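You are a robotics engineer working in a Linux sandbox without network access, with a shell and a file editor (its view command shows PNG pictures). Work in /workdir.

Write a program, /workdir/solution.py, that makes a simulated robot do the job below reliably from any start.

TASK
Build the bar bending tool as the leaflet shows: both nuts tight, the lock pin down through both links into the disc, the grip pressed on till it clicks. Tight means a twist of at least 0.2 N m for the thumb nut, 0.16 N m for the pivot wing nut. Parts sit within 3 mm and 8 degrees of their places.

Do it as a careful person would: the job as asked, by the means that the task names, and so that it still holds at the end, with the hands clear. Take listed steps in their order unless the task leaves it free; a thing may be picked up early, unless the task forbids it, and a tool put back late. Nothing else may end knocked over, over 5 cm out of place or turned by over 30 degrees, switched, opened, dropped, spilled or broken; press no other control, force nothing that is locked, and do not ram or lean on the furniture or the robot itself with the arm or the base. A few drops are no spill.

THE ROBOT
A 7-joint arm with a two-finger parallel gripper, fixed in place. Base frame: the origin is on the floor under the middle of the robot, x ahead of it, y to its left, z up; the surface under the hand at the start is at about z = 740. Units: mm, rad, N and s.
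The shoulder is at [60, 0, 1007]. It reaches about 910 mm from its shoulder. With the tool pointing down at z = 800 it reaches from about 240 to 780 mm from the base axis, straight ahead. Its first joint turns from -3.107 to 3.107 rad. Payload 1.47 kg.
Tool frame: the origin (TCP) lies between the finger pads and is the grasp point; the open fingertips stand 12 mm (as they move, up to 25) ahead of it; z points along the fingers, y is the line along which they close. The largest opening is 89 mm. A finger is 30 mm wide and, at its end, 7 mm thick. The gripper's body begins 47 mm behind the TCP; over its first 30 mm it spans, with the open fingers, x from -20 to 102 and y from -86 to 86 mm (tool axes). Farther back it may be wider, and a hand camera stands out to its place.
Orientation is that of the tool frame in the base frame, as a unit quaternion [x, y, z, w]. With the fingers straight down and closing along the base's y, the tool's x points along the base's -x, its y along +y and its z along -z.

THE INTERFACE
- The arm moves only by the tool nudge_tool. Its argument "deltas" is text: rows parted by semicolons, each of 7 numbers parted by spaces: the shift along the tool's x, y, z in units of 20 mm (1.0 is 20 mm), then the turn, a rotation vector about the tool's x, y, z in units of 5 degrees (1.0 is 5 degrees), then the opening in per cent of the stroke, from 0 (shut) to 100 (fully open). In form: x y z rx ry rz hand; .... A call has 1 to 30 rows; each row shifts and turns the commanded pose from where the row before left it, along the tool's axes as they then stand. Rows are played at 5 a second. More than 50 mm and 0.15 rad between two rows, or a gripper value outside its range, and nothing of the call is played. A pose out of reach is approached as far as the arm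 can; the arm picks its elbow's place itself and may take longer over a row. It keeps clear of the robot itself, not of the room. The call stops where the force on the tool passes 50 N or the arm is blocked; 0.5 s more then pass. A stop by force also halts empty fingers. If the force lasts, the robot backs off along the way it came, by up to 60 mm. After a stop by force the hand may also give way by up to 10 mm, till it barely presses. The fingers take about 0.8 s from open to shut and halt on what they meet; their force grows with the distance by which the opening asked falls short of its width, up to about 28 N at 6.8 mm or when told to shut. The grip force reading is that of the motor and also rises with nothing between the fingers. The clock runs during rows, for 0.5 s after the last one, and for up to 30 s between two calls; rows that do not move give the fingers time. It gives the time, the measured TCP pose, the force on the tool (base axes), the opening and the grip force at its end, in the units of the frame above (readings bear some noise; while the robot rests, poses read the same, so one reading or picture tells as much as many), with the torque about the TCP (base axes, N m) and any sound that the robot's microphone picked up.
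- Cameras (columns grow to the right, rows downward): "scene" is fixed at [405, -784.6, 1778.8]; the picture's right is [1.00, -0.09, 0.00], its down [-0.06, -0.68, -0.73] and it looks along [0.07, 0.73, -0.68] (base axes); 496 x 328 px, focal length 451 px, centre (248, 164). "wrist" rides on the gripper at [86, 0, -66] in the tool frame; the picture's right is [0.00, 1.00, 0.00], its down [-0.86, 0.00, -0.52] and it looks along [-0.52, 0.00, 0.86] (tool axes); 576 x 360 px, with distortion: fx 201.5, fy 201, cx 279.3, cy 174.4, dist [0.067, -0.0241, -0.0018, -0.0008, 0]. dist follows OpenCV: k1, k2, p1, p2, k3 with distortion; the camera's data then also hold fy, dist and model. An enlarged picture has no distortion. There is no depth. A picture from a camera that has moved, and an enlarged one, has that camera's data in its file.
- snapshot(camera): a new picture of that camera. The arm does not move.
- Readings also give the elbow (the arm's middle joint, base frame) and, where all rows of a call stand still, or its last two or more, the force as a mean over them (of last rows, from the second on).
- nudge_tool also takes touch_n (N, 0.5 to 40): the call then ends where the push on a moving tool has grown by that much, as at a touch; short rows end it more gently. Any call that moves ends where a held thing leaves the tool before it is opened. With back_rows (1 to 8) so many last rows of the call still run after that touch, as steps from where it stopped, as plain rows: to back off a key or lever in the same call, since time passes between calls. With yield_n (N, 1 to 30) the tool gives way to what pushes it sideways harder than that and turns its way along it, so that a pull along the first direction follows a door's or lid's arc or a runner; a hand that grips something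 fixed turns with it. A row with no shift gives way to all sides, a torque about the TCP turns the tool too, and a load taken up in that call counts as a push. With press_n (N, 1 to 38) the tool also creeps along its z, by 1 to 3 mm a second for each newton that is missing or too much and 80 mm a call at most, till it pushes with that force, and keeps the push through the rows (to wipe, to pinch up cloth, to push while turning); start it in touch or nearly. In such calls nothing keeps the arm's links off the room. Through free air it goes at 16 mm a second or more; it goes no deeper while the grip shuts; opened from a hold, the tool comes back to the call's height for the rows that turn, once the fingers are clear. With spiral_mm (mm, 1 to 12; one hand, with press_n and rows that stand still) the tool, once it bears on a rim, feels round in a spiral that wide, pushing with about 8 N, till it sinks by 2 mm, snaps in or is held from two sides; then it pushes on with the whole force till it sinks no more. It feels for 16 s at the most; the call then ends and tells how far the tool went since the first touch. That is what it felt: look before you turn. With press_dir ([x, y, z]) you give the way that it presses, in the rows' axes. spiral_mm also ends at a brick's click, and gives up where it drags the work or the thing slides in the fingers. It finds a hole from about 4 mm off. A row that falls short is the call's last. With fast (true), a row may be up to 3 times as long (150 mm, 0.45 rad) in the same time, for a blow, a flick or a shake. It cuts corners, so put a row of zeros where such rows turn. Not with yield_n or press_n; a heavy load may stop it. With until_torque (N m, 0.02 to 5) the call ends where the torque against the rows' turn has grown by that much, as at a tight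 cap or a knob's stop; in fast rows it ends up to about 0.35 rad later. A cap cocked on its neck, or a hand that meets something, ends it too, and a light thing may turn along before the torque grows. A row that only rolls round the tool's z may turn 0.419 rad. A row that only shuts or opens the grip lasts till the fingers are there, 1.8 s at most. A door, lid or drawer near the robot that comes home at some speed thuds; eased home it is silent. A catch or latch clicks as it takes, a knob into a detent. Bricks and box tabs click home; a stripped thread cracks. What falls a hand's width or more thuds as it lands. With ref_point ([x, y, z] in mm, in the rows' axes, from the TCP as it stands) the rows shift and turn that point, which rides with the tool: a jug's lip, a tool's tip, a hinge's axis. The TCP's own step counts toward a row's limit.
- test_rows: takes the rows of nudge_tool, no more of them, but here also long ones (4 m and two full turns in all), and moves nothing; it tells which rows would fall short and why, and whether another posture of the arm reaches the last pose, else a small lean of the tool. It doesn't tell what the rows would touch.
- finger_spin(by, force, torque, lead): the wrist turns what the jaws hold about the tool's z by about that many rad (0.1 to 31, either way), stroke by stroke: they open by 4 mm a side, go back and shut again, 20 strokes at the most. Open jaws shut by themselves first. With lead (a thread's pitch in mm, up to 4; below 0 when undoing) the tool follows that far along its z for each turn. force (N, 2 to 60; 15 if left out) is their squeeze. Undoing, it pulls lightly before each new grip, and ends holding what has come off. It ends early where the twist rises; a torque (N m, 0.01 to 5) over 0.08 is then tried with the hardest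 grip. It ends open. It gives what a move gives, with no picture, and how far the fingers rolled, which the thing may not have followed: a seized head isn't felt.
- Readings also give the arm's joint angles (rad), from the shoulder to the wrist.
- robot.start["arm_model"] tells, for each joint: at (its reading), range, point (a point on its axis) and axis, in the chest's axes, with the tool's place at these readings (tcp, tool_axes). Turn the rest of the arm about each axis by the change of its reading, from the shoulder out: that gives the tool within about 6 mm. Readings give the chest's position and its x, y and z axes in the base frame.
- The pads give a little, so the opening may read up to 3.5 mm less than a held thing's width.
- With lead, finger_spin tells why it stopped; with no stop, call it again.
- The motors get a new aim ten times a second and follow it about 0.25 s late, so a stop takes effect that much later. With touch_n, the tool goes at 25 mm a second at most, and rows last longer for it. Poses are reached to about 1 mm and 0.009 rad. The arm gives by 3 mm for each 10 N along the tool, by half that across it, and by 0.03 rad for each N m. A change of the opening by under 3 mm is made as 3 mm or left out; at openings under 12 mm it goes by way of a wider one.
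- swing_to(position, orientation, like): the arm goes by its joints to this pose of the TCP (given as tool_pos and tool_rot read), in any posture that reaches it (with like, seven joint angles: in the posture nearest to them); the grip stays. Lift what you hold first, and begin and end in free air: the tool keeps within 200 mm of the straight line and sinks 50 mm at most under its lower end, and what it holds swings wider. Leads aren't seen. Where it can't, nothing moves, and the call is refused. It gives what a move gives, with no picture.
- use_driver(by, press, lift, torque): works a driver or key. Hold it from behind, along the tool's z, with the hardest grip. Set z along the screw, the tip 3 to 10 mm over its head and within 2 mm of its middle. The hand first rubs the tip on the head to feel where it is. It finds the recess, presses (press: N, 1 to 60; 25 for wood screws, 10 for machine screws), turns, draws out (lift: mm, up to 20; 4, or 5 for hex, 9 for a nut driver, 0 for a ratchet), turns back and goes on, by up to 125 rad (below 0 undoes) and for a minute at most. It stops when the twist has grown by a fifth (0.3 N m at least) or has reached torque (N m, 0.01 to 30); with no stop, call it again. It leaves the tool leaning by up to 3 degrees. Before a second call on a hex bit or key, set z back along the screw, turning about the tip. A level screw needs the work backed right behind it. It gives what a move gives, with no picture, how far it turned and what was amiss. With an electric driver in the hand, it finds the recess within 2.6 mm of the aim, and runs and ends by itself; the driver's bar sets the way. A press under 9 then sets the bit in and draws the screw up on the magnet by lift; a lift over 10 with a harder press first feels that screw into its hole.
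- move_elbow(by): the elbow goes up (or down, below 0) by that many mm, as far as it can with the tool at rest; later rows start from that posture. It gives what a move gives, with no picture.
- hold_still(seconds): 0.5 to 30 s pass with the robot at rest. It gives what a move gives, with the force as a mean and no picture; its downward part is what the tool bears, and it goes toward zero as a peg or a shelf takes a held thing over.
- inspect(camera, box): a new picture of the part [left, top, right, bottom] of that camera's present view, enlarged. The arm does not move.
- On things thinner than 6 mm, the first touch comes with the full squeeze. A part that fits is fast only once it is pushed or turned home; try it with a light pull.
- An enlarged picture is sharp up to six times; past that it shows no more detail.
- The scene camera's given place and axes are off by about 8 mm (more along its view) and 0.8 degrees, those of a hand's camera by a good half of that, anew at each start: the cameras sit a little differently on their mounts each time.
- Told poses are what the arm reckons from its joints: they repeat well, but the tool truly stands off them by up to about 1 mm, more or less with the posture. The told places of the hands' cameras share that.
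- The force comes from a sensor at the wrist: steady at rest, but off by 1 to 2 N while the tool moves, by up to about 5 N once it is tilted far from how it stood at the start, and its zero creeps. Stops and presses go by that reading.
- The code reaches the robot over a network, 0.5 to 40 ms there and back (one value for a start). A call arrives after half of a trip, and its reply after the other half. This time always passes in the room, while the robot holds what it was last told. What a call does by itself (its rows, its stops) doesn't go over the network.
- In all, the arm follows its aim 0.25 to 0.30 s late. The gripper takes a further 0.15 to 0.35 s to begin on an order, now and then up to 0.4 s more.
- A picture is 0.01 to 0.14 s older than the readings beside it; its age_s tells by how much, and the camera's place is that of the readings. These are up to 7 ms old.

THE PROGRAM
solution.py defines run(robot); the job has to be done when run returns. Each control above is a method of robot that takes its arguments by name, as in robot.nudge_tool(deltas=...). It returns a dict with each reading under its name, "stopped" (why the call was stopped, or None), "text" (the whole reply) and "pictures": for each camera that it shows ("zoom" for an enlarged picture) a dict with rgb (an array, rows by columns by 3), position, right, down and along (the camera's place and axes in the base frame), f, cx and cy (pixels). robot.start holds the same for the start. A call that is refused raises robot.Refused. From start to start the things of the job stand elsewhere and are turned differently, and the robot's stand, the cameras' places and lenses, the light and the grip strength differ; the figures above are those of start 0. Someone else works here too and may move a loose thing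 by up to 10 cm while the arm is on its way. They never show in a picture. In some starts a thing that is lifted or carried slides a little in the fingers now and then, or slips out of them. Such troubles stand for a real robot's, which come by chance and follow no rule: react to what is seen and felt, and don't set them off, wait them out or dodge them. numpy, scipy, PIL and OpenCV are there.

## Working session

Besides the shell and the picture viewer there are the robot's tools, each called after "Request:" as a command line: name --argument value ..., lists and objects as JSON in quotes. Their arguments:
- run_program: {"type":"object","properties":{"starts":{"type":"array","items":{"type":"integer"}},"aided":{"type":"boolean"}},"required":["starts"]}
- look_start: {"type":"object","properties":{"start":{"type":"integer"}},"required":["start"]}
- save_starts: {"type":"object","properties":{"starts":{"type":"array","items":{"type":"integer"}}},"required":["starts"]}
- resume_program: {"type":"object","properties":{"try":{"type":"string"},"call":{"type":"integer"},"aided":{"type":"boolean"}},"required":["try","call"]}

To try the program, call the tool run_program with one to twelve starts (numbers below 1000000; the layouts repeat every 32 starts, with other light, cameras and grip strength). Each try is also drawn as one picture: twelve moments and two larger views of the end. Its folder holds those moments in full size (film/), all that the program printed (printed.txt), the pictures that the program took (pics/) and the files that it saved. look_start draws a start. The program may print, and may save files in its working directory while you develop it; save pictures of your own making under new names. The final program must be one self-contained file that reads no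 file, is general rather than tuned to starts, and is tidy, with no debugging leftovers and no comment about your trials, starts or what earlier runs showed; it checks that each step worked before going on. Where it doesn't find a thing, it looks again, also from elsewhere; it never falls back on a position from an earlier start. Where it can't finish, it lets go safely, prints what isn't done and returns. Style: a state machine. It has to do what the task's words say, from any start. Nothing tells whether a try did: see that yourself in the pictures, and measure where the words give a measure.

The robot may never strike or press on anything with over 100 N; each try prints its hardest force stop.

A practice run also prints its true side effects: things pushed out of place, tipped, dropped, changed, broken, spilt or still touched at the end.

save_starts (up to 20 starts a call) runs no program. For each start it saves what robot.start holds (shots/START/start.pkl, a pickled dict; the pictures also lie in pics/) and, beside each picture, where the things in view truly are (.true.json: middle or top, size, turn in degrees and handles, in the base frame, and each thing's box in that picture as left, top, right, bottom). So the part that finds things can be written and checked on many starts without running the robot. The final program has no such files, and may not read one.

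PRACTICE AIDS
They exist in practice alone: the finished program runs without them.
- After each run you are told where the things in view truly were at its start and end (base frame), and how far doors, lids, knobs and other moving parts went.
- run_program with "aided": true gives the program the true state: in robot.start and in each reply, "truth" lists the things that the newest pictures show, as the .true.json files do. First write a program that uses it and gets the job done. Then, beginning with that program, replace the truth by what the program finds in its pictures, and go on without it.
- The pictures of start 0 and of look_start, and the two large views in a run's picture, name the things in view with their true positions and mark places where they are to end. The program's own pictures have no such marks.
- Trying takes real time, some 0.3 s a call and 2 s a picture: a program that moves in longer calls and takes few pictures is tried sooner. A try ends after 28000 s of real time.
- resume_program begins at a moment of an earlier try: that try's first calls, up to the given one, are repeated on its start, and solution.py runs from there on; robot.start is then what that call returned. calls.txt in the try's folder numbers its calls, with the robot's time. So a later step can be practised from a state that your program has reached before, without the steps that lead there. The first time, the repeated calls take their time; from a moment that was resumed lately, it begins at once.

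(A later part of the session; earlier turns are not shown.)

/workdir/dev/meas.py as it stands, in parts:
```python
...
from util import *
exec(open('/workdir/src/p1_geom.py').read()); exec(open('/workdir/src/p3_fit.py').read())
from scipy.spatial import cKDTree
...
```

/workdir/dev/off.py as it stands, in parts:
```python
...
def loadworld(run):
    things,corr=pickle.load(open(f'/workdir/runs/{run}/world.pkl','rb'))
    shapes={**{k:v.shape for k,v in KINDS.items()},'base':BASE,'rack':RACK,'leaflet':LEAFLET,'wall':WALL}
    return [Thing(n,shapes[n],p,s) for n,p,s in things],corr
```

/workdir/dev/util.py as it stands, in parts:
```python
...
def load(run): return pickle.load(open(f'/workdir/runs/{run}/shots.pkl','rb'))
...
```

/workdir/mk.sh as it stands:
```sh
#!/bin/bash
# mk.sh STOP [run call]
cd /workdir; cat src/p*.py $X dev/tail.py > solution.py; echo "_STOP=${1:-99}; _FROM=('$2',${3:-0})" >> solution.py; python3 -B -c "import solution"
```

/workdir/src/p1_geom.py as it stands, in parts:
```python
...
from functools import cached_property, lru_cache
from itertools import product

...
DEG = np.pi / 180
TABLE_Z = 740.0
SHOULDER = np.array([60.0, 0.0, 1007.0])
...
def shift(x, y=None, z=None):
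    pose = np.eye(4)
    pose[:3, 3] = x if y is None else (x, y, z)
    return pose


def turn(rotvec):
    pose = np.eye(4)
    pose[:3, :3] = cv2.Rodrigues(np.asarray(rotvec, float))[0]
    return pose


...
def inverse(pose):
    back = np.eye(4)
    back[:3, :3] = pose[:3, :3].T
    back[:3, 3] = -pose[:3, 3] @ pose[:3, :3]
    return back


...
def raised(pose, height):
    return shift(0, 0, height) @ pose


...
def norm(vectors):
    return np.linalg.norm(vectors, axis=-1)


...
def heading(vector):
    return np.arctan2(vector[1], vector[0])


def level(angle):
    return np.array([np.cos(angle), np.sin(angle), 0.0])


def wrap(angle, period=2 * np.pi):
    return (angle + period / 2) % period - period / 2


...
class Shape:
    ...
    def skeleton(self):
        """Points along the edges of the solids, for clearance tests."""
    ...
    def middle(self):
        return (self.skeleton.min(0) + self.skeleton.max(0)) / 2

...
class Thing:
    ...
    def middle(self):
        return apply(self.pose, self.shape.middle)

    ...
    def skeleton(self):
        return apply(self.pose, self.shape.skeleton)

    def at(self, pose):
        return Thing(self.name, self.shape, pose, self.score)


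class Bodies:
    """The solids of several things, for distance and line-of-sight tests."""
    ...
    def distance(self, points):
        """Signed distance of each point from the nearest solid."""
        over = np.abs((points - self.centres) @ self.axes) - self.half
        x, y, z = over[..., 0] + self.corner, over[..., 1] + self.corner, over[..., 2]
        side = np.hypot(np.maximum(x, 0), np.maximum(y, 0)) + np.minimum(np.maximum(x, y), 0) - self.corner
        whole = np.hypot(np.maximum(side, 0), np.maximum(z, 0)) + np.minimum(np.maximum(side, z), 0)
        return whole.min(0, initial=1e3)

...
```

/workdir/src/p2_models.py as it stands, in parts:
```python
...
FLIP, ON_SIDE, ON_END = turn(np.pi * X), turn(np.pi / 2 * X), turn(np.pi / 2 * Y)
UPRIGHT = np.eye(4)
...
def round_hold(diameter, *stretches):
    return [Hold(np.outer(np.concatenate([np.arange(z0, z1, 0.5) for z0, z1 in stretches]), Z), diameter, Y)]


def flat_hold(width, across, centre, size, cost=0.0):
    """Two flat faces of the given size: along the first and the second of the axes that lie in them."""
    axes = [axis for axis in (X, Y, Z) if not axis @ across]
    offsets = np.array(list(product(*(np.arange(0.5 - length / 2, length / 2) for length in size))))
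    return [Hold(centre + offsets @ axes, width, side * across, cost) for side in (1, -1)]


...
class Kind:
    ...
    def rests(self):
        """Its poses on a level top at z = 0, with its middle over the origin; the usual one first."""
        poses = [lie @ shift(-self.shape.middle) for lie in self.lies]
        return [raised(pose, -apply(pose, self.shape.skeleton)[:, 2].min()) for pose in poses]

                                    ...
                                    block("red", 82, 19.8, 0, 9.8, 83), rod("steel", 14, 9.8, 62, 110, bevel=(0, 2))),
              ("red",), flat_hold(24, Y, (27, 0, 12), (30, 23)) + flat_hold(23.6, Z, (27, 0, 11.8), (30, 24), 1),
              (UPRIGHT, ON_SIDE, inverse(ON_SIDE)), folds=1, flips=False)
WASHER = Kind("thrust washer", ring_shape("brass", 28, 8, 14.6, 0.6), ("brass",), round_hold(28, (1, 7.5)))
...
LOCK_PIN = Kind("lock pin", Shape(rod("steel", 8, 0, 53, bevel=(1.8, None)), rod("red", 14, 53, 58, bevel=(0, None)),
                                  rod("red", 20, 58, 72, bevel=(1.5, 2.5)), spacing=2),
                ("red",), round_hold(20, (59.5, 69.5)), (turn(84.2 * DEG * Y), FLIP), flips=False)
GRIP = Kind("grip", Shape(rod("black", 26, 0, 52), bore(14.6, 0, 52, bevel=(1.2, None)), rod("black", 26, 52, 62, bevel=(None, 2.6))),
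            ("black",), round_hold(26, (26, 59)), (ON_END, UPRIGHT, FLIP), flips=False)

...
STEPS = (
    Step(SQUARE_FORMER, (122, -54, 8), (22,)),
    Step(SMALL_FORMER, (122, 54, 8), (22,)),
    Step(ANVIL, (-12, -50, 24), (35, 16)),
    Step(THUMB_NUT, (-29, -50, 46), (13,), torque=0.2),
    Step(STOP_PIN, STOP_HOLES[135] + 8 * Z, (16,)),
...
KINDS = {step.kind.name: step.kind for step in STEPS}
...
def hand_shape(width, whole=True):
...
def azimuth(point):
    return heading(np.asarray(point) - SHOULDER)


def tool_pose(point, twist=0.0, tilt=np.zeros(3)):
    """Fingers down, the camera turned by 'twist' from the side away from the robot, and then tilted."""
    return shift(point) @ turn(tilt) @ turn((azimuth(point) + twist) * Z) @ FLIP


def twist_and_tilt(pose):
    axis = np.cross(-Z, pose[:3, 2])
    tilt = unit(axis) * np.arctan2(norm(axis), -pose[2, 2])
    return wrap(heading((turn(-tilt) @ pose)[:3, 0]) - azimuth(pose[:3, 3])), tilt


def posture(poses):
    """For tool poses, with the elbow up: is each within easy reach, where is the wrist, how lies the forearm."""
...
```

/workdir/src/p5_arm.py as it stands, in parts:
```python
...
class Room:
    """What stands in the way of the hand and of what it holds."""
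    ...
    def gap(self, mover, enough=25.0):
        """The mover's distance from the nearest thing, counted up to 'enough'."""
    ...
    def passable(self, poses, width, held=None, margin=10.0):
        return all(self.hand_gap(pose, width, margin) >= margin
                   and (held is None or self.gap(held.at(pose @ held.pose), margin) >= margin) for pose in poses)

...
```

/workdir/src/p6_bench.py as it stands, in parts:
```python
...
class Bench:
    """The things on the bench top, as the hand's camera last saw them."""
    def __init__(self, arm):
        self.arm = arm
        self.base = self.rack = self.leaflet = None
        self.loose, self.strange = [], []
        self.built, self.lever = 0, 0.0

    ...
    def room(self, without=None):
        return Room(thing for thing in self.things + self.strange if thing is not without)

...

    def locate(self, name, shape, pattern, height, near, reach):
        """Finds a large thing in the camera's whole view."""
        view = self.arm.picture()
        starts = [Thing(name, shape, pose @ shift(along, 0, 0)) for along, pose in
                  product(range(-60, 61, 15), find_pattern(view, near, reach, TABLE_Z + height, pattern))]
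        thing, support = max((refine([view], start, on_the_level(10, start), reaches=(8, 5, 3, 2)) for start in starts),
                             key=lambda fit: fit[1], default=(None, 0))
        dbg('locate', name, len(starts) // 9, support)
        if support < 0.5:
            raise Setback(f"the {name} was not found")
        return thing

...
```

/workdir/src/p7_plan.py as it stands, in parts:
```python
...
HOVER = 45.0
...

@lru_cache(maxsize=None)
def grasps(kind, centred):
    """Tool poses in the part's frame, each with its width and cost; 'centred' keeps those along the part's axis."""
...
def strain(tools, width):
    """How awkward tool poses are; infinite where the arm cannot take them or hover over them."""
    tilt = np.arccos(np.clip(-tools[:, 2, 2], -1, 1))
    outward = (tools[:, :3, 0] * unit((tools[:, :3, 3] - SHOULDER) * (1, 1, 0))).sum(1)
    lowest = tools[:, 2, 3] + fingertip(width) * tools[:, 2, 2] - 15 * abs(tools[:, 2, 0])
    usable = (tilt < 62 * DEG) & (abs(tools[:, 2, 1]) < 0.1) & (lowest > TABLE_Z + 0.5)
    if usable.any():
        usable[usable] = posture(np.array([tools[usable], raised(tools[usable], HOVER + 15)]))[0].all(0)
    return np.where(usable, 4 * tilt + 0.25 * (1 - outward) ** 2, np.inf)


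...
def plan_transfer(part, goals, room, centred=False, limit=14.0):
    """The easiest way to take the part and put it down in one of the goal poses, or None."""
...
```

Request:
resume_program --try "016_start3" --call 261

```text
start 3: the program ran to its end; ended at 391 s after 1 calls; force stops 0; side effects: none; picture: runs/017_start3/film.png
truly, at the start (base frame, mm): bender base middle [452.0, 42.0, 783.0], turned -88.0 degrees; anvil block middle [456.0, 303.0, 751.0], turned 108.0 degrees; plain stop pin middle [544.0, 433.0, 771.0], turned -93.0 degrees; plain stop pin middle [542.0, 394.0, 771.0], turned -93.0 degrees; stop roller middle [416.0, 231.0, 753.0], turned -176.0 degrees; stop roller middle [380.0, 463.0, 753.0], turned 53.0 degrees; lever link middle [329.0, -371.0, 744.0], turned -158.0 degrees; lever link middle [329.0, -78.0, 744.0], turned -89.0 degrees; large former middle [721.0, 307.0, 752.0], turned -59.0 degrees; shouldered pin middle [713.0, 425.0, 760.0], turned 43.0 degrees; shouldered pin middle [498.0, 491.0, 760.0], turned -65.0 degrees; shouldered pin middle [273.0, 37.0, 760.0], turned 12.0 degrees; pressure roller middle [275.0, 308.0, 752.0], turned -122.0 degrees; lever handle middle [397.0, -229.0, 771.0], turned 41.0 degrees; thrust washer middle [327.0, 446.0, 744.0], turned 106.0 degrees; lock pin middle [436.0, 431.0, 747.0], turned -173.0 degrees
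truly, at the end (base frame, mm): bender base middle [452.0, 42.0, 783.0], turned -88.0 degrees; anvil block middle [399.0, 104.0, 775.0], turned 92.0 degrees; plain stop pin middle [411.0, 52.0, 775.0], turned -144.0 degrees; plain stop pin middle [489.0, 138.0, 775.0], turned -121.0 degrees; stop roller middle [416.0, 231.0, 753.0], turned -176.0 degrees; stop roller middle [380.0, 463.0, 753.0], turned 53.0 degrees; lever link middle [329.0, -371.0, 744.0], turned -158.0 degrees; lever link middle [329.0, -78.0, 744.0], turned -89.0 degrees; large former middle [721.0, 307.0, 752.0], turned -59.0 degrees; shouldered pin middle [713.0, 425.0, 760.0], turned 43.0 degrees; shouldered pin middle [498.0, 491.0, 760.0], turned -65.0 degrees; shouldered pin middle [273.0, 37.0, 760.0], turned 12.0 degrees; lever handle middle [397.0, -229.0, 771.0], turned 41.0 degrees; thrust washer middle [327.0, 446.0, 744.0], turned 106.0 degrees; lock pin middle [436.0, 431.0, 748.0], turned -173.0 degrees; small former middle [508.0, -25.0, 760.0], turned -59.0 degrees
^^
  File "solution.py", line 928, in travel
    raise Setback(f"the hand did not get to its place ({stopped or 'out of reach'})")
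<run_path>.Setback: the hand did not get to its place (out of reach)
```

```bash
cd /workdir && ls runs/016_start3 runs/017_start3; head -3 runs/016_start3/calls.txt | cut -c1-200; tail -3 runs/016_start3/calls.txt | cut -c1-200; tail -3 runs/017_start3/calls.txt | cut -c1-200; head -5 runs/017_start3/trace.txt | cut -c1-250; diff <(cut -c1-60 runs/016_start3/calls.txt) <(cut -c1-60 runs/017_start3/calls.txt) | head -20
```

```text
runs/016_start3:
calls.txt
film
film.png
log.pkl
pics
printed.txt
solution.py
states.pkl
trace.txt

runs/017_start3:
calls.txt
film
film.png
log.pkl
pics
printed.txt
solution.py
states.pkl
trace.txt
1 1.8 s nudge_tool
2 8.2 s nudge_tool
3 8.3 s inspect
259 386.7 s nudge_tool
260 388.9 s nudge_tool
261 388.9 s inspect
260 387.6 s nudge_tool
261 387.7 s inspect
262 391.1 s nudge_tool
== CHOOSE 8 lever link @261
   262 t391.1 nudge_ n14  p[300.3,-318.9,952.1] F[0.1,-0.9,-0.1] T[0.14,0.02,0.01] w0.0/22.5 j7 0.229 
Traceback (most recent call last):
  File "solution.py", line 1433, in run
    job.run(State[saved[3]])
157,179c157,179
< 157 207.1 s nudge_tool
< 158 208.2 s nudge_tool
< 159 213.6 s nudge_tool
< 160 215.8 s nudge_tool
< 161 219.0 s nudge_tool
< 162 220.2 s nudge_tool
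< 163 225.5 s nudge_tool
< 164 227.5 s nudge_tool
< 165 230.6 s nudge_tool
< 166 232.0 s nudge_tool
< 167 237.5 s nudge_tool
< 168 239.5 s nudge_tool
< 169 242.7 s nudge_tool
< 170 243.8 s nudge_tool
< 171 249.4 s nudge_tool
< 172 251.3 s nudge_tool
< 173 254.5 s nudge_tool
< 174 255.8 s nudge_tool
< 175 261.2 s nudge_tool
```

```bash
cd /workdir && echo "STEPS=STEPS[8:]" > dev/x2.py && X=dev/x2.py ./mk.sh 10
```

```text
(no output)
```

Request:
run_program --starts '[3]'

```text
start 3: the program ran to its end; ended at 99 s after 77 calls; force stops 0; side effects: none; picture: runs/018_start3/film.png
truly, at the start (base frame, mm): bender base middle [452.0, 42.0, 783.0], turned -88.0 degrees; anvil block middle [456.0, 303.0, 751.0], turned 108.0 degrees; plain stop pin middle [544.0, 433.0, 771.0], turned -93.0 degrees; plain stop pin middle [542.0, 394.0, 771.0], turned -93.0 degrees; stop roller middle [416.0, 231.0, 753.0], turned -176.0 degrees; stop roller middle [380.0, 463.0, 753.0], turned 53.0 degrees; lever link middle [329.0, -371.0, 744.0], turned -158.0 degrees; lever link middle [329.0, -78.0, 744.0], turned -89.0 degrees; large former middle [721.0, 307.0, 752.0], turned -59.0 degrees; shouldered pin middle [713.0, 425.0, 760.0], turned 43.0 degrees; shouldered pin middle [498.0, 491.0, 760.0], turned -65.0 degrees; shouldered pin middle [273.0, 37.0, 760.0], turned 12.0 degrees; pressure roller middle [275.0, 308.0, 752.0], turned -122.0 degrees; lever handle middle [397.0, -229.0, 771.0], turned 41.0 degrees; thrust washer middle [327.0, 446.0, 744.0], turned 106.0 degrees; lock pin middle [436.0, 431.0, 747.0], turned -173.0 degrees
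truly, at the end (base frame, mm): bender base middle [452.0, 42.0, 783.0], turned -88.0 degrees; plain stop pin middle [542.0, 394.0, 771.0], turned -93.0 degrees; stop roller middle [380.0, 463.0, 753.0], turned 53.0 degrees; lever link middle [361.0, -294.0, 744.0], turned -150.0 degrees; lever link middle [329.0, -78.0, 744.0], turned -89.0 degrees; large former middle [721.0, 307.0, 752.0], turned -59.0 degrees; shouldered pin middle [713.0, 425.0, 760.0], turned 43.0 degrees; shouldered pin middle [498.0, 491.0, 760.0], turned -65.0 degrees; shouldered pin middle [273.0, 37.0, 760.0], turned 12.0 degrees; pressure roller middle [275.0, 308.0, 752.0], turned -122.0 degrees; lever handle middle [396.0, -228.0, 771.0], turned 40.0 degrees; thrust washer middle [327.0, 446.0, 744.0], turned 106.0 degrees; pivot wing nut middle [610.0, -353.0, 751.0], turned -143.0 degrees; bending tool leaflet middle [687.0, 30.0, 873.0], turned -88.0 degrees; green work t-shirt middle [394.0, -657.0, 784.0], its own corners (two of the hem, then the upper outer ends) [[487.0, -650.0, 743.0], [383.0, -676.0, 742.0], [474.0, -529.0, 752.0], [462.0, -717.0, 741.0]], the middle of its top edge [283.0, -626.0, 745.0], 12% lying open
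not get to its place ({stopped or 'out of reach'})")
<run_path>.Setback: the hand did not get to its place (stopped in row 7: the held thing left the tool; the commanded pose is now the measured one)
```

```bash
cd /workdir; cat > tr.sh <<'E'
#!/bin/bash
# tr.sh run : summary lines
grep -v '^  ' /workdir/runs/$1/trace.txt | cut -c1-200
E
chmod +x tr.sh; ./tr.sh 018_start3 | grep -v '^== [TILAC][ANELH][KSTIE]' | grep -v rack
```

```text
== SET_UP 0 lever link @0
locate leaflet 4 0.83
locate base 1 0.78
calibrate 0.76 [5.44 2.65 3.51] [-0.35  0.03 -0.16]
locate leaflet 4 0.90
== CHOOSE 0 lever link @65
plan 2.41 [70.    0.   26.14] [ 0.  0. -1.]
hover 0.87 [-0.17  0.11  0.  ]
held - plan [ 0.29 -0.18  0.45]
in hand 0.84 [0.18 0.79 0.19] [-0.01  0.02  0.05]
in hand 0.83 [0.55 0.39 0.37] [-0.   -0.08 -0.01]
Traceback (most recent call last):
<run_path>.Setback: the hand did not get to its place (stopped in row 7: the held thing left the tool; the commanded pose is now the measured one)

real 86.04 cpu 17.76 pics 46
```

```bash
cd /workdir && sed -n '/== TAKE/,/Traceback/p' runs/018_start3/trace.txt | cut -c1-250
```

```text
== TAKE 0 lever link @69
   70 t90.5 nudge_ n14  p[322.6,-374.6,811.7] F[0.5,-0.2,-0.1] T[0.03,0.06,0.0] w38.0/0.1 j7 -1.567 
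   71 pic 44
hover 0.87 [-0.17  0.11  0.  ]
   72 t94.1 nudge_ n15 {touch_n: 5} p[321.7,-374.3,766.6] F[0.1,-0.3,-0.1] T[0.05,0.02,0.0] w38.0/0.2 j7 -1.681 
   73 t95.3 nudge_ n1  p[321.7,-374.2,766.6] F[0.4,-0.1,-0.2] T[0.15,-0.07,0.03] w27.9/28.2 j7 -1.681 
held - plan [ 0.29 -0.18  0.45]
   74 pic 45
in hand 0.84 [0.18 0.79 0.19] [-0.01  0.02  0.05]
   75 t97.1 nudge_ n6  p[321.2,-373.9,811.8] F[0.3,-0.3,-3.1] T[0.05,0.06,0.0] w27.9/27.8 j7 -1.574 
   76 pic 46
in hand 0.83 [0.55 0.39 0.37] [-0.   -0.08 -0.01]
== ALIGN 0 lever link @76
   77 t99.1 nudge_ n17  p[364.8,-241.8,842.9] F[0.0,-0.2,-0.3] T[0.05,0.0,0.0] w0.0/22.3 j7 -1.389 stopped in row 7: the held thing left the tool; the commanded pose is now the measured one
Traceback (most recent call last):
```

```bash
cd /workdir && cat dev/t_plan.py; ls runs/*/world.pkl; sed -n '/== INSERT/,+16p' runs/013_start3/trace.txt | cut -c1-220; grep -h -i -o 'sound[^|]*' runs/*/trace.txt | sort | uniq -c; python3 -c "
import json;d=json.load(open('shots/6/pics/000_scene.true.json'));print(str(d)[:700])"
```

```text
exec(open('/workdir/dev/off.py').read())
def mkbench(run):
    things,corr=loadworld(run); b=Bench(None); b.base,b.rack,b.leaflet=things[:3]
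    b.loose=[t for t in things[4:] if t.name!='plain stop pin' or t.score>.52]; return b
def desc(plan):
    if plan is None: return 'NONE'
    t0,t1=[twist_and_tilt(p@plan.grasp) for p in (plan.part.pose,plan.goal)]
    return 'c%.1f tilt %.0f/%.0f twist %.0f/%.0f g%s'%(plan.cost,norm(t0[1])/DEG,norm(t1[1])/DEG,t0[0]/DEG,t1[0]/DEG,plan.grasp[:3,3].round())
if __name__=='__main__':
  for run in sys.argv[1:]:
    b=mkbench(run); T=time.time()
    for step in STEPS:
        c=[p for p in b.loose if p.name==step.kind.name]
        goal=b.base.pose@shift(step.seat)
        if c:
            part=min(c,key=lambda p:norm((p.middle-SHOULDER)[:2])); t=time.time()
            plan=plan_transfer(part,[goal],b.room(part),step.torque>0)
            ax=part.pose[:3,0 if abs(part.pose[2,2])>.9 else 2]
            if plan is None or plan.cost>(9 if step.kind in(GRIP,LOCK_PIN) else 5): print(run[9:],step.kind.name,'r%.0f ang%.0f'%(norm((part.middle-SHOULDER)[:2]),wrap(heading(ax)-azimuth(part.middle))/DEG),desc(plan),'%.1fs'%(time.time()-t))
            b.loose.remove(part)
        b.built.append(Thing(step.kind.name,step.kind.shape,shift(step.seat)))
    print('--',run,round(time.time()-T))
runs/010_start1/world.pkl
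runs/010_start2/world.pkl
runs/011_start1/world.pkl
runs/011_start10/world.pkl
runs/011_start3/world.pkl
runs/011_start4/world.pkl
runs/011_start5/world.pkl
runs/011_start7/world.pkl
runs/011_start8/world.pkl
runs/011_start9/world.pkl
== INSERT 3 thumb nut @151
   152 t192.7 nudge_ n1  p[398.4,122.0,831.8] F[-0.1,-0.4,-0.7] T[0.08,-0.02,0.0] w27.3/27.8 j7 -1.304 
   153 t194.9 nudge_ n12 {touch_n: 8} p[398.2,121.1,821.3] F[0.7,0.2,-0.7] T[0.0,0.1,-0.01] w27.3/28.4 j7 -1.297 stopped in row 9 TOUCH
insert True [-0.38 -0.41  6.77]
== TIGHTEN 3 thumb nut @153
nut 6.77
   154 t199.5 nudge_ n12 {press_n: 4,until_torque: 0.06} p[398.3,121.6,820.4] F[-0.7,-1.1,2.9] T[0.11,0.06,0.02] w27.3/27.3 j7 2.539 
   155 t200.6 nudge_ n1  p[398.1,121.6,818.8] F[0.1,-0.3,0.0] T[0.06,0.03,0.0] w34.9/0.0 j7 2.534 
   156 t203.8 nudge_ n13  p[398.4,122.0,818.7] F[0.3,-0.1,-0.4] T[0.04,0.05,0.01] w34.9/0.0 j7 -2.424 
   157 t205.0 nudge_ n1  p[398.1,121.4,818.7] F[-0.1,-0.7,-0.2] T[0.03,0.03,-0.02] w27.3/27.9 j7 -2.423 
nut 4.17
   158 t210.9 nudge_ n15 {press_n: 4,until_torque: 0.06} p[398.3,121.1,817.7] F[-0.7,-1.0,2.8] T[0.11,0.05,0.03] w27.3/27.3 j7 2.55 
   159 t212.1 nudge_ n1  p[398.0,121.1,816.6] F[0.3,-0.5,-0.2] T[0.1,0.05,0.0] w35.3/0.1 j7 2.552 
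   160 t215.3 nudge_ n13  p[398.0,121.2,816.9] F[0.2,-0.3,-0.3] T[0.06,0.03,0.0] w35.3/0.1 j7 -2.414 
   161 t216.4 nudge_ n1  p[398.1,121.3,816.9] F[0.6,0.1,-0.2] T[0.05,0.08,0.0] w26.9/28.4 j7 -2.403 
nut 2.37
   162 t226.2 nudge_ n30 {press_n: 4,until_torque: 0.06} p[398.1,121.1,816.3] F[-2.2,-1.0,5.7] T[0.07,0.08,0.02] w26.5/28.0 j7 0.51 
{'time_s': 0.0, 'things': [{'name': 'bender base', 'centre': [631.0, 202.0, 783.0], 'size': [275.0, 156.0, 85.0], 'yaw': -49.0, 'tilt': 0, 'foot_top_z': [740.0, 825.0], 'box': [224, 154, 326, 233]}, {'name': 'anvil block', 'centre': [353.0, 258.0, 751.0], 'size': [64.0, 24.0, 22.0], 'yaw': -64.0, 'tilt': 0, 'foot_top_z': [740.0, 762.0], 'box': [176, 158, 188, 178]}, {'name': 'plain stop pin', 'centre': [354.0, 544.0, 771.0], 'size': [10.0, 10.0, 54.0], 'yaw': -45.0, 'tilt': 0, 'foot_top_z': [744.0, 798.0]}, {'name': 'plain stop pin', 'centre': [382.0, 516.0, 771.0], 'size': [10.0, 10.0, 54.0], 'yaw': -45.0, 'tilt': 0, 'foot_top_z': [744.0, 798.0], 'box': [207, 110, 210, 121]}, {'name': 'stop
```

```bash
cd /workdir && grep -E 'until_torque|^nut' runs/013_start3/trace.txt | sed -n 5,30p | cut -c1-170; grep -c . runs/013_start3/trace.txt; awk '/ 162 t/,/ 186 t/' runs/013_start3/trace.txt | grep -o 'T\[[^ ]*' | tr '\n' ' '
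```

```text
nut 2.37
   162 t226.2 nudge_ n30 {press_n: 4,until_torque: 0.06} p[398.1,121.1,816.3] F[-2.2,-1.0,5.7] T[0.07,0.08,0.02] w26.5/28.0 j7 0.51 
   163 t231.0 nudge_ n21 {press_n: 4,until_torque: 0.06} p[398.2,121.4,815.9] F[-0.9,0.0,3.1] T[0.04,0.08,0.03] w26.5/27.2 j7 2.56 
nut 0.57
   167 t247.6 nudge_ n30 {press_n: 4,until_torque: 0.06} p[398.7,121.2,814.5] F[1.6,-2.2,2.6] T[-0.01,0.12,0.02] w27.3/28.0 j7 0.524 
   168 t252.3 nudge_ n21 {press_n: 4,until_torque: 0.06} p[398.0,120.8,814.2] F[-1.4,-2.5,4.1] T[0.07,0.07,0.02] w27.3/28.1 j7 2.567 
nut -1.63
   172 t269.6 nudge_ n30 {press_n: 4,until_torque: 0.06} p[398.7,121.1,812.2] F[0.2,-2.3,5.3] T[0.14,-0.05,0.02] w26.5/27.9 j7 0.579 
   173 t274.2 nudge_ n20 {press_n: 4,until_torque: 0.06} p[397.9,120.8,811.7] F[-1.2,-2.2,4.0] T[0.02,0.04,0.02] w26.5/28.2 j7 2.566 
nut -3.23
   177 t282.6 nudge_ n30 {press_n: 4,until_torque: 0.06} p[398.1,121.8,811.2] F[0.1,0.7,-0.2] T[-0.03,0.0,-0.03] w27.3/27.8 j7 -2.028 stopped in row 5: the torque grew by
nut -3.23
   201 t306.1 nudge_ n4 {press_n: 4,until_torque: 0.06} p[398.5,121.8,811.3] F[0.8,-0.9,0.4] T[0.14,0.02,-0.03] w26.9/27.8 j7 -2.779 stopped in row 4: the torque grew by 
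nut -3.33
   225 t327.3 nudge_ n4 {press_n: 4,until_torque: 0.06} p[398.3,121.2,811.1] F[-0.5,-0.1,5.1] T[0.03,0.05,0.03] w27.3/27.9 j7 -2.717 
nut -3.53
   229 t332.9 nudge_ n4 {press_n: 4,until_torque: 0.06} p[398.0,121.1,811.1] F[0.5,-0.4,0.3] T[0.04,0.02,-0.01] w26.5/28.4 j7 -2.957 stopped in row 2: the torque grew by 
nut -3.33
   253 t353.7 nudge_ n4 {press_n: 4,until_torque: 0.06} p[398.0,121.3,811.2] F[0.1,-0.3,0.4] T[0.14,0.03,-0.02] w26.5/28.1 j7 -2.852 stopped in row 4: the torque grew by 
nut -3.13
   277 t374.1 nudge_ n4 {press_n: 4,until_torque: 0.06} p[397.7,120.7,811.4] F[0.9,-0.9,0.2] T[0.06,0.03,-0.04] w26.9/27.5 j7 -2.777 stopped in row 4: the torque grew by 
nut -3.23
   301 t394.6 nudge_ n4 {press_n: 4,until_torque: 0.06} p[397.8,120.8,811.3] F[0.7,0.4,0.5] T[-0.01,0.0,0.02] w27.3/27.8 j7 -2.772 stopped in row 4: the torque grew by th
nut -3.03
   325 t415.0 nudge_ n4 {press_n: 4,until_torque: 0.06} p[397.9,120.7,811.5] F[1.2,-0.6,2.8] T[0.14,0.07,-0.02] w27.3/28.0 j7 -2.723 
nut -3.43
642
T[0.07,0.08,0.02] T[0.04,0.08,0.03] T[0.09,0.09,0.0] T[0.1,0.07,0.0] T[0.07,0.07,0.0] T[-0.01,0.12,0.02] T[0.07,0.07,0.02] T[0.08,0.06,-0.01] T[0.04,0.04,-0.01] T[-0.01,0.05,-0.01] T[0.14,-0.05,0.02] T[0.02,0.04,0.02] T[0.04,0.01,0.0] T[0.02,0.08,0.0] T[0.02,0.04,0.0] T[-0.03,0.0,-0.03] T[0.08,0.02,0.01] T[0.15,0.0,0.03] T[0.07,0.07,0.01] T[0.01,0.08,0.02] T[-0.02,0.08,0.02] T[-0.04,0.06,0.01] T[0.09,0.05,0.02] T[0.07,0.09,0.02] T[0.1,0.06,0.01] 
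```

```bash
cd /workdir && cat >> src/p7_plan.py <<'E'
def plan_detour(part, seat, room, spots, centred):
    """A transfer to a free spot from where the part can be taken to its seat; failing that, one that turns it over."""
    kind = KINDS[part.name]
    for rest, spot in product(kind.rests, spots):
        stages = resting_poses(kind, rest, spot)
        if rest is kind.rests[0]:
            onward = [plan_transfer(part.at(stage), [seat], room, centred) for stage in stages]
            costs = np.array([plan.cost if plan else np.inf for plan in onward])
            stages = [stage for stage, cost in zip(stages, costs) if cost < costs.min() + 1]
        plan = stages and plan_transfer(part, stages, room)
        if plan:
            return plan
    return None


E
python3 - <<'E'
s=open('/workdir/src/p7_plan.py').read()
s=s.replace('''@lru_cache(maxsize=None)
def grasps''','''def resting_poses(kind, rest, spot):
    folds = 1 if abs(rest[2, 2]) < 0.99 else kind.folds or 12
    return [shift(spot) @ turn(angle * DEG * Z) @ rest for angle in range(0, 360 // folds, 30)]


@lru_cache(maxsize=None)
def grasps''')
open('/workdir/src/p7_plan.py','w').write(s)
s=open('/workdir/src/p6_bench.py').read()
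s=s.replace('''    def locate(self''','''    def free_spots(self, without=None):
        """A few roomy places within easy reach, each midway between two where parts have lain."""
        spots = np.array([(a + b) / 2 for a, b in combinations(self.places, 2)])
        clearance = Bodies(self.room(without).things).distance(spots + 5 * Z)
        chosen = []
        for spot in spots[np.argsort(abs(norm((spots - SHOULDER)[:, :2]) - 520) / 6 - np.minimum(clearance, 110))]:
            if len(chosen) < 4 and all(norm(spot - other) > 60 for other in chosen):
                chosen.append(spot)
        return chosen

    def locate(self''')
s=s.replace("self.loose, self.strange = [], []","self.loose, self.strange, self.places = [], [], []")
open('/workdir/src/p6_bench.py','w').write(s)
s=open('/workdir/src/p1_geom.py').read()
s=s.replace("from itertools import product","from itertools import combinations, product")
open('/workdir/src/p1_geom.py','w').write(s)
E
cat > dev/t_plan.py <<'E'
exec(open('/workdir/dev/off.py').read())
def mkbench(run):
    things,corr=loadworld(run); b=Bench(None); b.base,b.rack,b.leaflet=things[:3]
    b.loose=[t for t in things[4:] if t.name!='plain stop pin' or t.score>.52]
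    b.places=[np.r_[p.middle[:2],TABLE_Z] for p in b.loose]
    return b
def desc(plan):
    if plan is None: return 'NONE'
    t0,t1=[twist_and_tilt(p@plan.grasp) for p in (plan.part.pose,plan.goal)]
    return 'c%.1f tilt %.0f/%.0f twist %.0f/%.0f g%s'%(plan.cost,norm(t0[1])/DEG,norm(t1[1])/DEG,t0[0]/DEG,t1[0]/DEG,plan.grasp[:3,3].round())
if __name__=='__main__':
  for run in sys.argv[1:]:
    b=mkbench(run); T=time.time()
    for step in STEPS:
        c=[p for p in b.loose if p.name==step.kind.name]
        goal=b.base.pose@shift(step.seat)
        if c:
            part=min(c,key=lambda p:norm((p.middle-SHOULDER)[:2])); t=time.time()
            plan=plan_transfer(part,[goal],b.room(part),step.torque>0)
            ax=part.pose[:3,0 if abs(part.pose[2,2])>.9 else 2]
            if plan is None or plan.cost>(9 if step.kind in(GRIP,LOCK_PIN) else 5): print(run[9:],step.kind.name,'r%.0f ang%.0f'%(norm((part.middle-SHOULDER)[:2]),wrap(heading(ax)-azimuth(part.middle))/DEG),'seat r%.0f'%norm((goal[:3,3]-SHOULDER)[:2]),desc(plan),'%.1fs'%(time.time()-t))
            if plan is None:
                t=time.time(); plan=plan_detour(part,goal,b.room(part),b.free_spots(part),step.torque>0); print('    detour',desc(plan),plan and plan.goal[2,2].round(1),'%.1fs'%(time.time()-t))
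            b.loose.remove(part)
        b.built+=1
    print('--',run,round(time.time()-T))
E
python3 dev/t_plan.py 010_start2 011_start{1,3,4,5,7,8,9,10}
```

```text
2 lever link r747 ang69 seat r453 c9.2 tilt 30/30 twist 69/-80 g[ 62.   0. -22.] 0.8s
-- 010_start2 11
1 lever link r779 ang98 seat r509 NONE 0.7s
    detour NONE None 42.8s
-- 011_start1 54
-- 011_start3 11
4 lever link r485 ang-157 seat r481 c11.6 tilt 45/45 twist 24/83 g[ 79.   0. -21.] 1.4s
4 lock pin r795 ang85 seat r466 NONE 0.1s
    detour NONE None 71.2s
4 grip r695 ang105 seat r465 NONE 0.2s
    detour c0.8 tilt 0/0 twist -75/15 g[-21.   0.  36.] 0.0 2.0s
-- 011_start4 85
5 lever link r796 ang35 seat r584 c9.1 tilt 30/30 twist 35/-72 g[ 62.   0. -22.] 0.9s
5 thrust washer r807 ang-65 seat r584 c7.7 tilt 30/30 twist -5/-78 g[ -2.   0. -22.] 0.1s
5 grip r726 ang-88 seat r659 NONE 0.1s
    detour NONE None 8.7s
-- 011_start5 20
7 thumb nut r825 ang-80 seat r459 NONE 0.0s
    detour c4.9 tilt 30/30 twist -5/45 g[ 5.  0. 31.] 1.0 0.2s
7 wing nut r707 ang-31 seat r501 NONE 0.0s
    detour c2.4 tilt 0/0 twist -31/6 g[-6.  0. 26.] 1.0 1.3s
-- 011_start7 14
8 lever handle r800 ang137 seat r450 NONE 0.4s
    detour NONE None 21.8s
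8 wing nut r736 ang61 seat r530 NONE 0.0s
    detour c3.5 tilt 15/15 twist 61/40 g[ 0.  0. 29.] 1.0 0.9s
-- 011_start8 34
9 square former r580 ang71 seat r486 c8.6 tilt 60/30 twist 70/-57 g[10.  0. 30.] 1.3s
9 lever link r809 ang43 seat r480 c10.5 tilt 30/30 twist 44/-68 g[32.  0. 30.] 0.8s
-- 011_start9 11
10 small former r780 ang-71 seat r550 c5.9 tilt 15/15 twist -161/-44 g[ 12.   0. -11.] 0.5s
10 lock pin r638 ang-46 seat r485 NONE 0.1s
    detour c0.8 tilt 6/6 twist -45/8 g[21.  0. 64.] 0.1 18.2s
10 grip r609 ang17 seat r528 NONE 0.1s
    detour c1.7 tilt 0/0 twist 17/-5 g[21.  0. 31.] 0.0 2.0s
-- 011_start10 31
```

```bash
cd /workdir && python3 - <<'E'
s=open('/workdir/src/p2_models.py').read()
s=s.replace('''flat_hold(24, Y, (27, 0, 12), (30, 23)) + flat_hold(23.6, Z, (27, 0, 11.8), (30, 24), 1),''',
'''flat_hold(24, Y, (27, 0, 12), (30, 23)) + flat_hold(23.6, Z, (27, 0, 11.8), (30, 24), 1)
              + flat_hold(19.8, Y, (62, 0, 5), (30, 9), 2) + flat_hold(14, X, (110, 0, 42), (1, 34), 3),''')
s=s.replace('''("red",), round_hold(20, (59.5, 69.5)), (turn''','''("red",), round_hold(20, (59.5, 69.5)) + flat_hold(72, Z, (0, 0, 36), (4, 4), 2),
                (turn''')
s=s.replace('''round_hold(26, (26, 59)), (ON_END''','''round_hold(26, (26, 59)) + flat_hold(62, Z, (0, 0, 31), (18, 18), 1), (ON_END''')
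open('/workdir/src/p2_models.py','w').write(s)
s=open('/workdir/src/p7_plan.py').read()
s=s.replace("(abs(tools[:, 2, 1]) < 0.1)","(abs(tools[:, 2, 1]) < 0.11)")
s=s.replace('''    kind = KINDS[part.name]
    for rest, spot in''','''    kind = KINDS[part.name]
    if not plan_transfer(part, [part.pose], room, limit=20):
        return None
    for rest, spot in''')
s+='''def plan_rake(part, room):
    """Tool poses between which the shut fingers draw a part that cannot be grasped toward the robot, or None."""
    hand, itself, options = Thing("hand", hand_shape(0), UPRIGHT), Room([part]), []
    for lean, veer, aside in product((0.45, 0.7, 0.95), (0, -0.45, 0.45), (0, -0.5, 0.5)):
        away = level(azimuth(part.middle) + veer)
        across = np.cross(away, Z)
        start = tool_pose(part.middle + aside * part.shape.radius * across, veer, lean * across)
        start = raised(start, TABLE_Z + 2.5 - hand.at(start).skeleton[:, 2].min())
        if itself.gap(hand.at(start)) > 0:
            continue
        while itself.gap(hand.at(start)) < 4:
            start = shift(2 * away) @ start
        pulls = [shift(-length * away) for length in range(0, 81, 10)]
        if posture(np.array([start, raised(start, HOVER)]))[0].all():
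            free = list(takewhile(lambda pull: room.passable([pull @ start], 0, part.at(inverse(start) @ part.pose), 2), pulls))
            options += [(len(free) - lean - abs(veer) - abs(aside), start, free[-1] @ start)] if len(free) > 2 else []
    return max(options, key=lambda option: option[0])[1:] if options else None


'''
open('/workdir/src/p7_plan.py','w').write(s)
s=open('/workdir/src/p1_geom.py').read()
s=s.replace("combinations, product","combinations, product, takewhile")
open('/workdir/src/p1_geom.py','w').write(s)
s=open('/workdir/dev/t_plan.py').read()
s=s.replace("            b.loose.remove(part)","""            if plan is None:
                t=time.time(); rk=plan_rake(part,b.room(part)); print('    rake',rk and (twist_and_tilt(rk[0]),rk[0][:3,3]-part.middle,(rk[1]-rk[0])[:3,3]),'%.1fs'%(time.time()-t))
            b.loose.remove(part)""")
open('/workdir/dev/t_plan.py','w').write(s)
E
python3 dev/t_plan.py 011_start{1,4,5,8,10}
```

```text
1 lever link r779 ang98 seat r509 NONE 0.7s
    detour NONE None 0.7s
    rake ((np.float64(0.0), array([ 0.01, -0.45,  0.  ])), array([25.99,  0.84, 26.88]), array([-79.96,  -2.6 ,   0.  ])) 0.2s
-- 011_start1 16
4 lever link r485 ang-157 seat r481 c11.6 tilt 45/45 twist 24/83 g[ 79.   0. -21.] 1.3s
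4 lock pin r795 ang85 seat r466 NONE 0.7s
    detour c5.3 tilt 31/6 twist -7/-15 g[15. -7. 36.] 0.1 24.0s
4 grip r695 ang105 seat r465 NONE 0.8s
    detour c0.8 tilt 0/0 twist -75/15 g[-21.   0.  36.] 0.0 12.3s
-- 011_start4 48
5 lever link r796 ang35 seat r584 c9.1 tilt 30/30 twist 35/-72 g[ 62.   0. -22.] 0.8s
5 thrust washer r807 ang-65 seat r584 c7.7 tilt 30/30 twist -5/-78 g[ -2.   0. -22.] 0.1s
5 grip r726 ang-88 seat r659 NONE 0.7s
    detour c2.1 tilt 15/0 twist 2/-11 g[ -0. -12.  31.] 0.0 11.2s
-- 011_start5 23
8 lever handle r800 ang137 seat r450 c6.6 tilt 15/15 twist -136/-43 g[110.   8.  49.] 1.1s
8 wing nut r736 ang61 seat r530 NONE 0.0s
    detour c3.5 tilt 15/15 twist 61/40 g[ 0.  0. 29.] 1.0 1.8s
-- 011_start8 15
10 small former r780 ang-71 seat r550 c5.9 tilt 15/15 twist -161/-44 g[ 12.   0. -11.] 0.4s
10 lock pin r638 ang-46 seat r485 NONE 0.8s
    detour c0.8 tilt 6/6 twist -45/8 g[21.  0. 64.] 0.1 26.5s
10 grip r609 ang17 seat r528 NONE 0.8s
    detour c1.1 tilt 0/0 twist -73/-5 g[-10.   0.  31.] 0.0 12.5s
-- 011_start10 52
```

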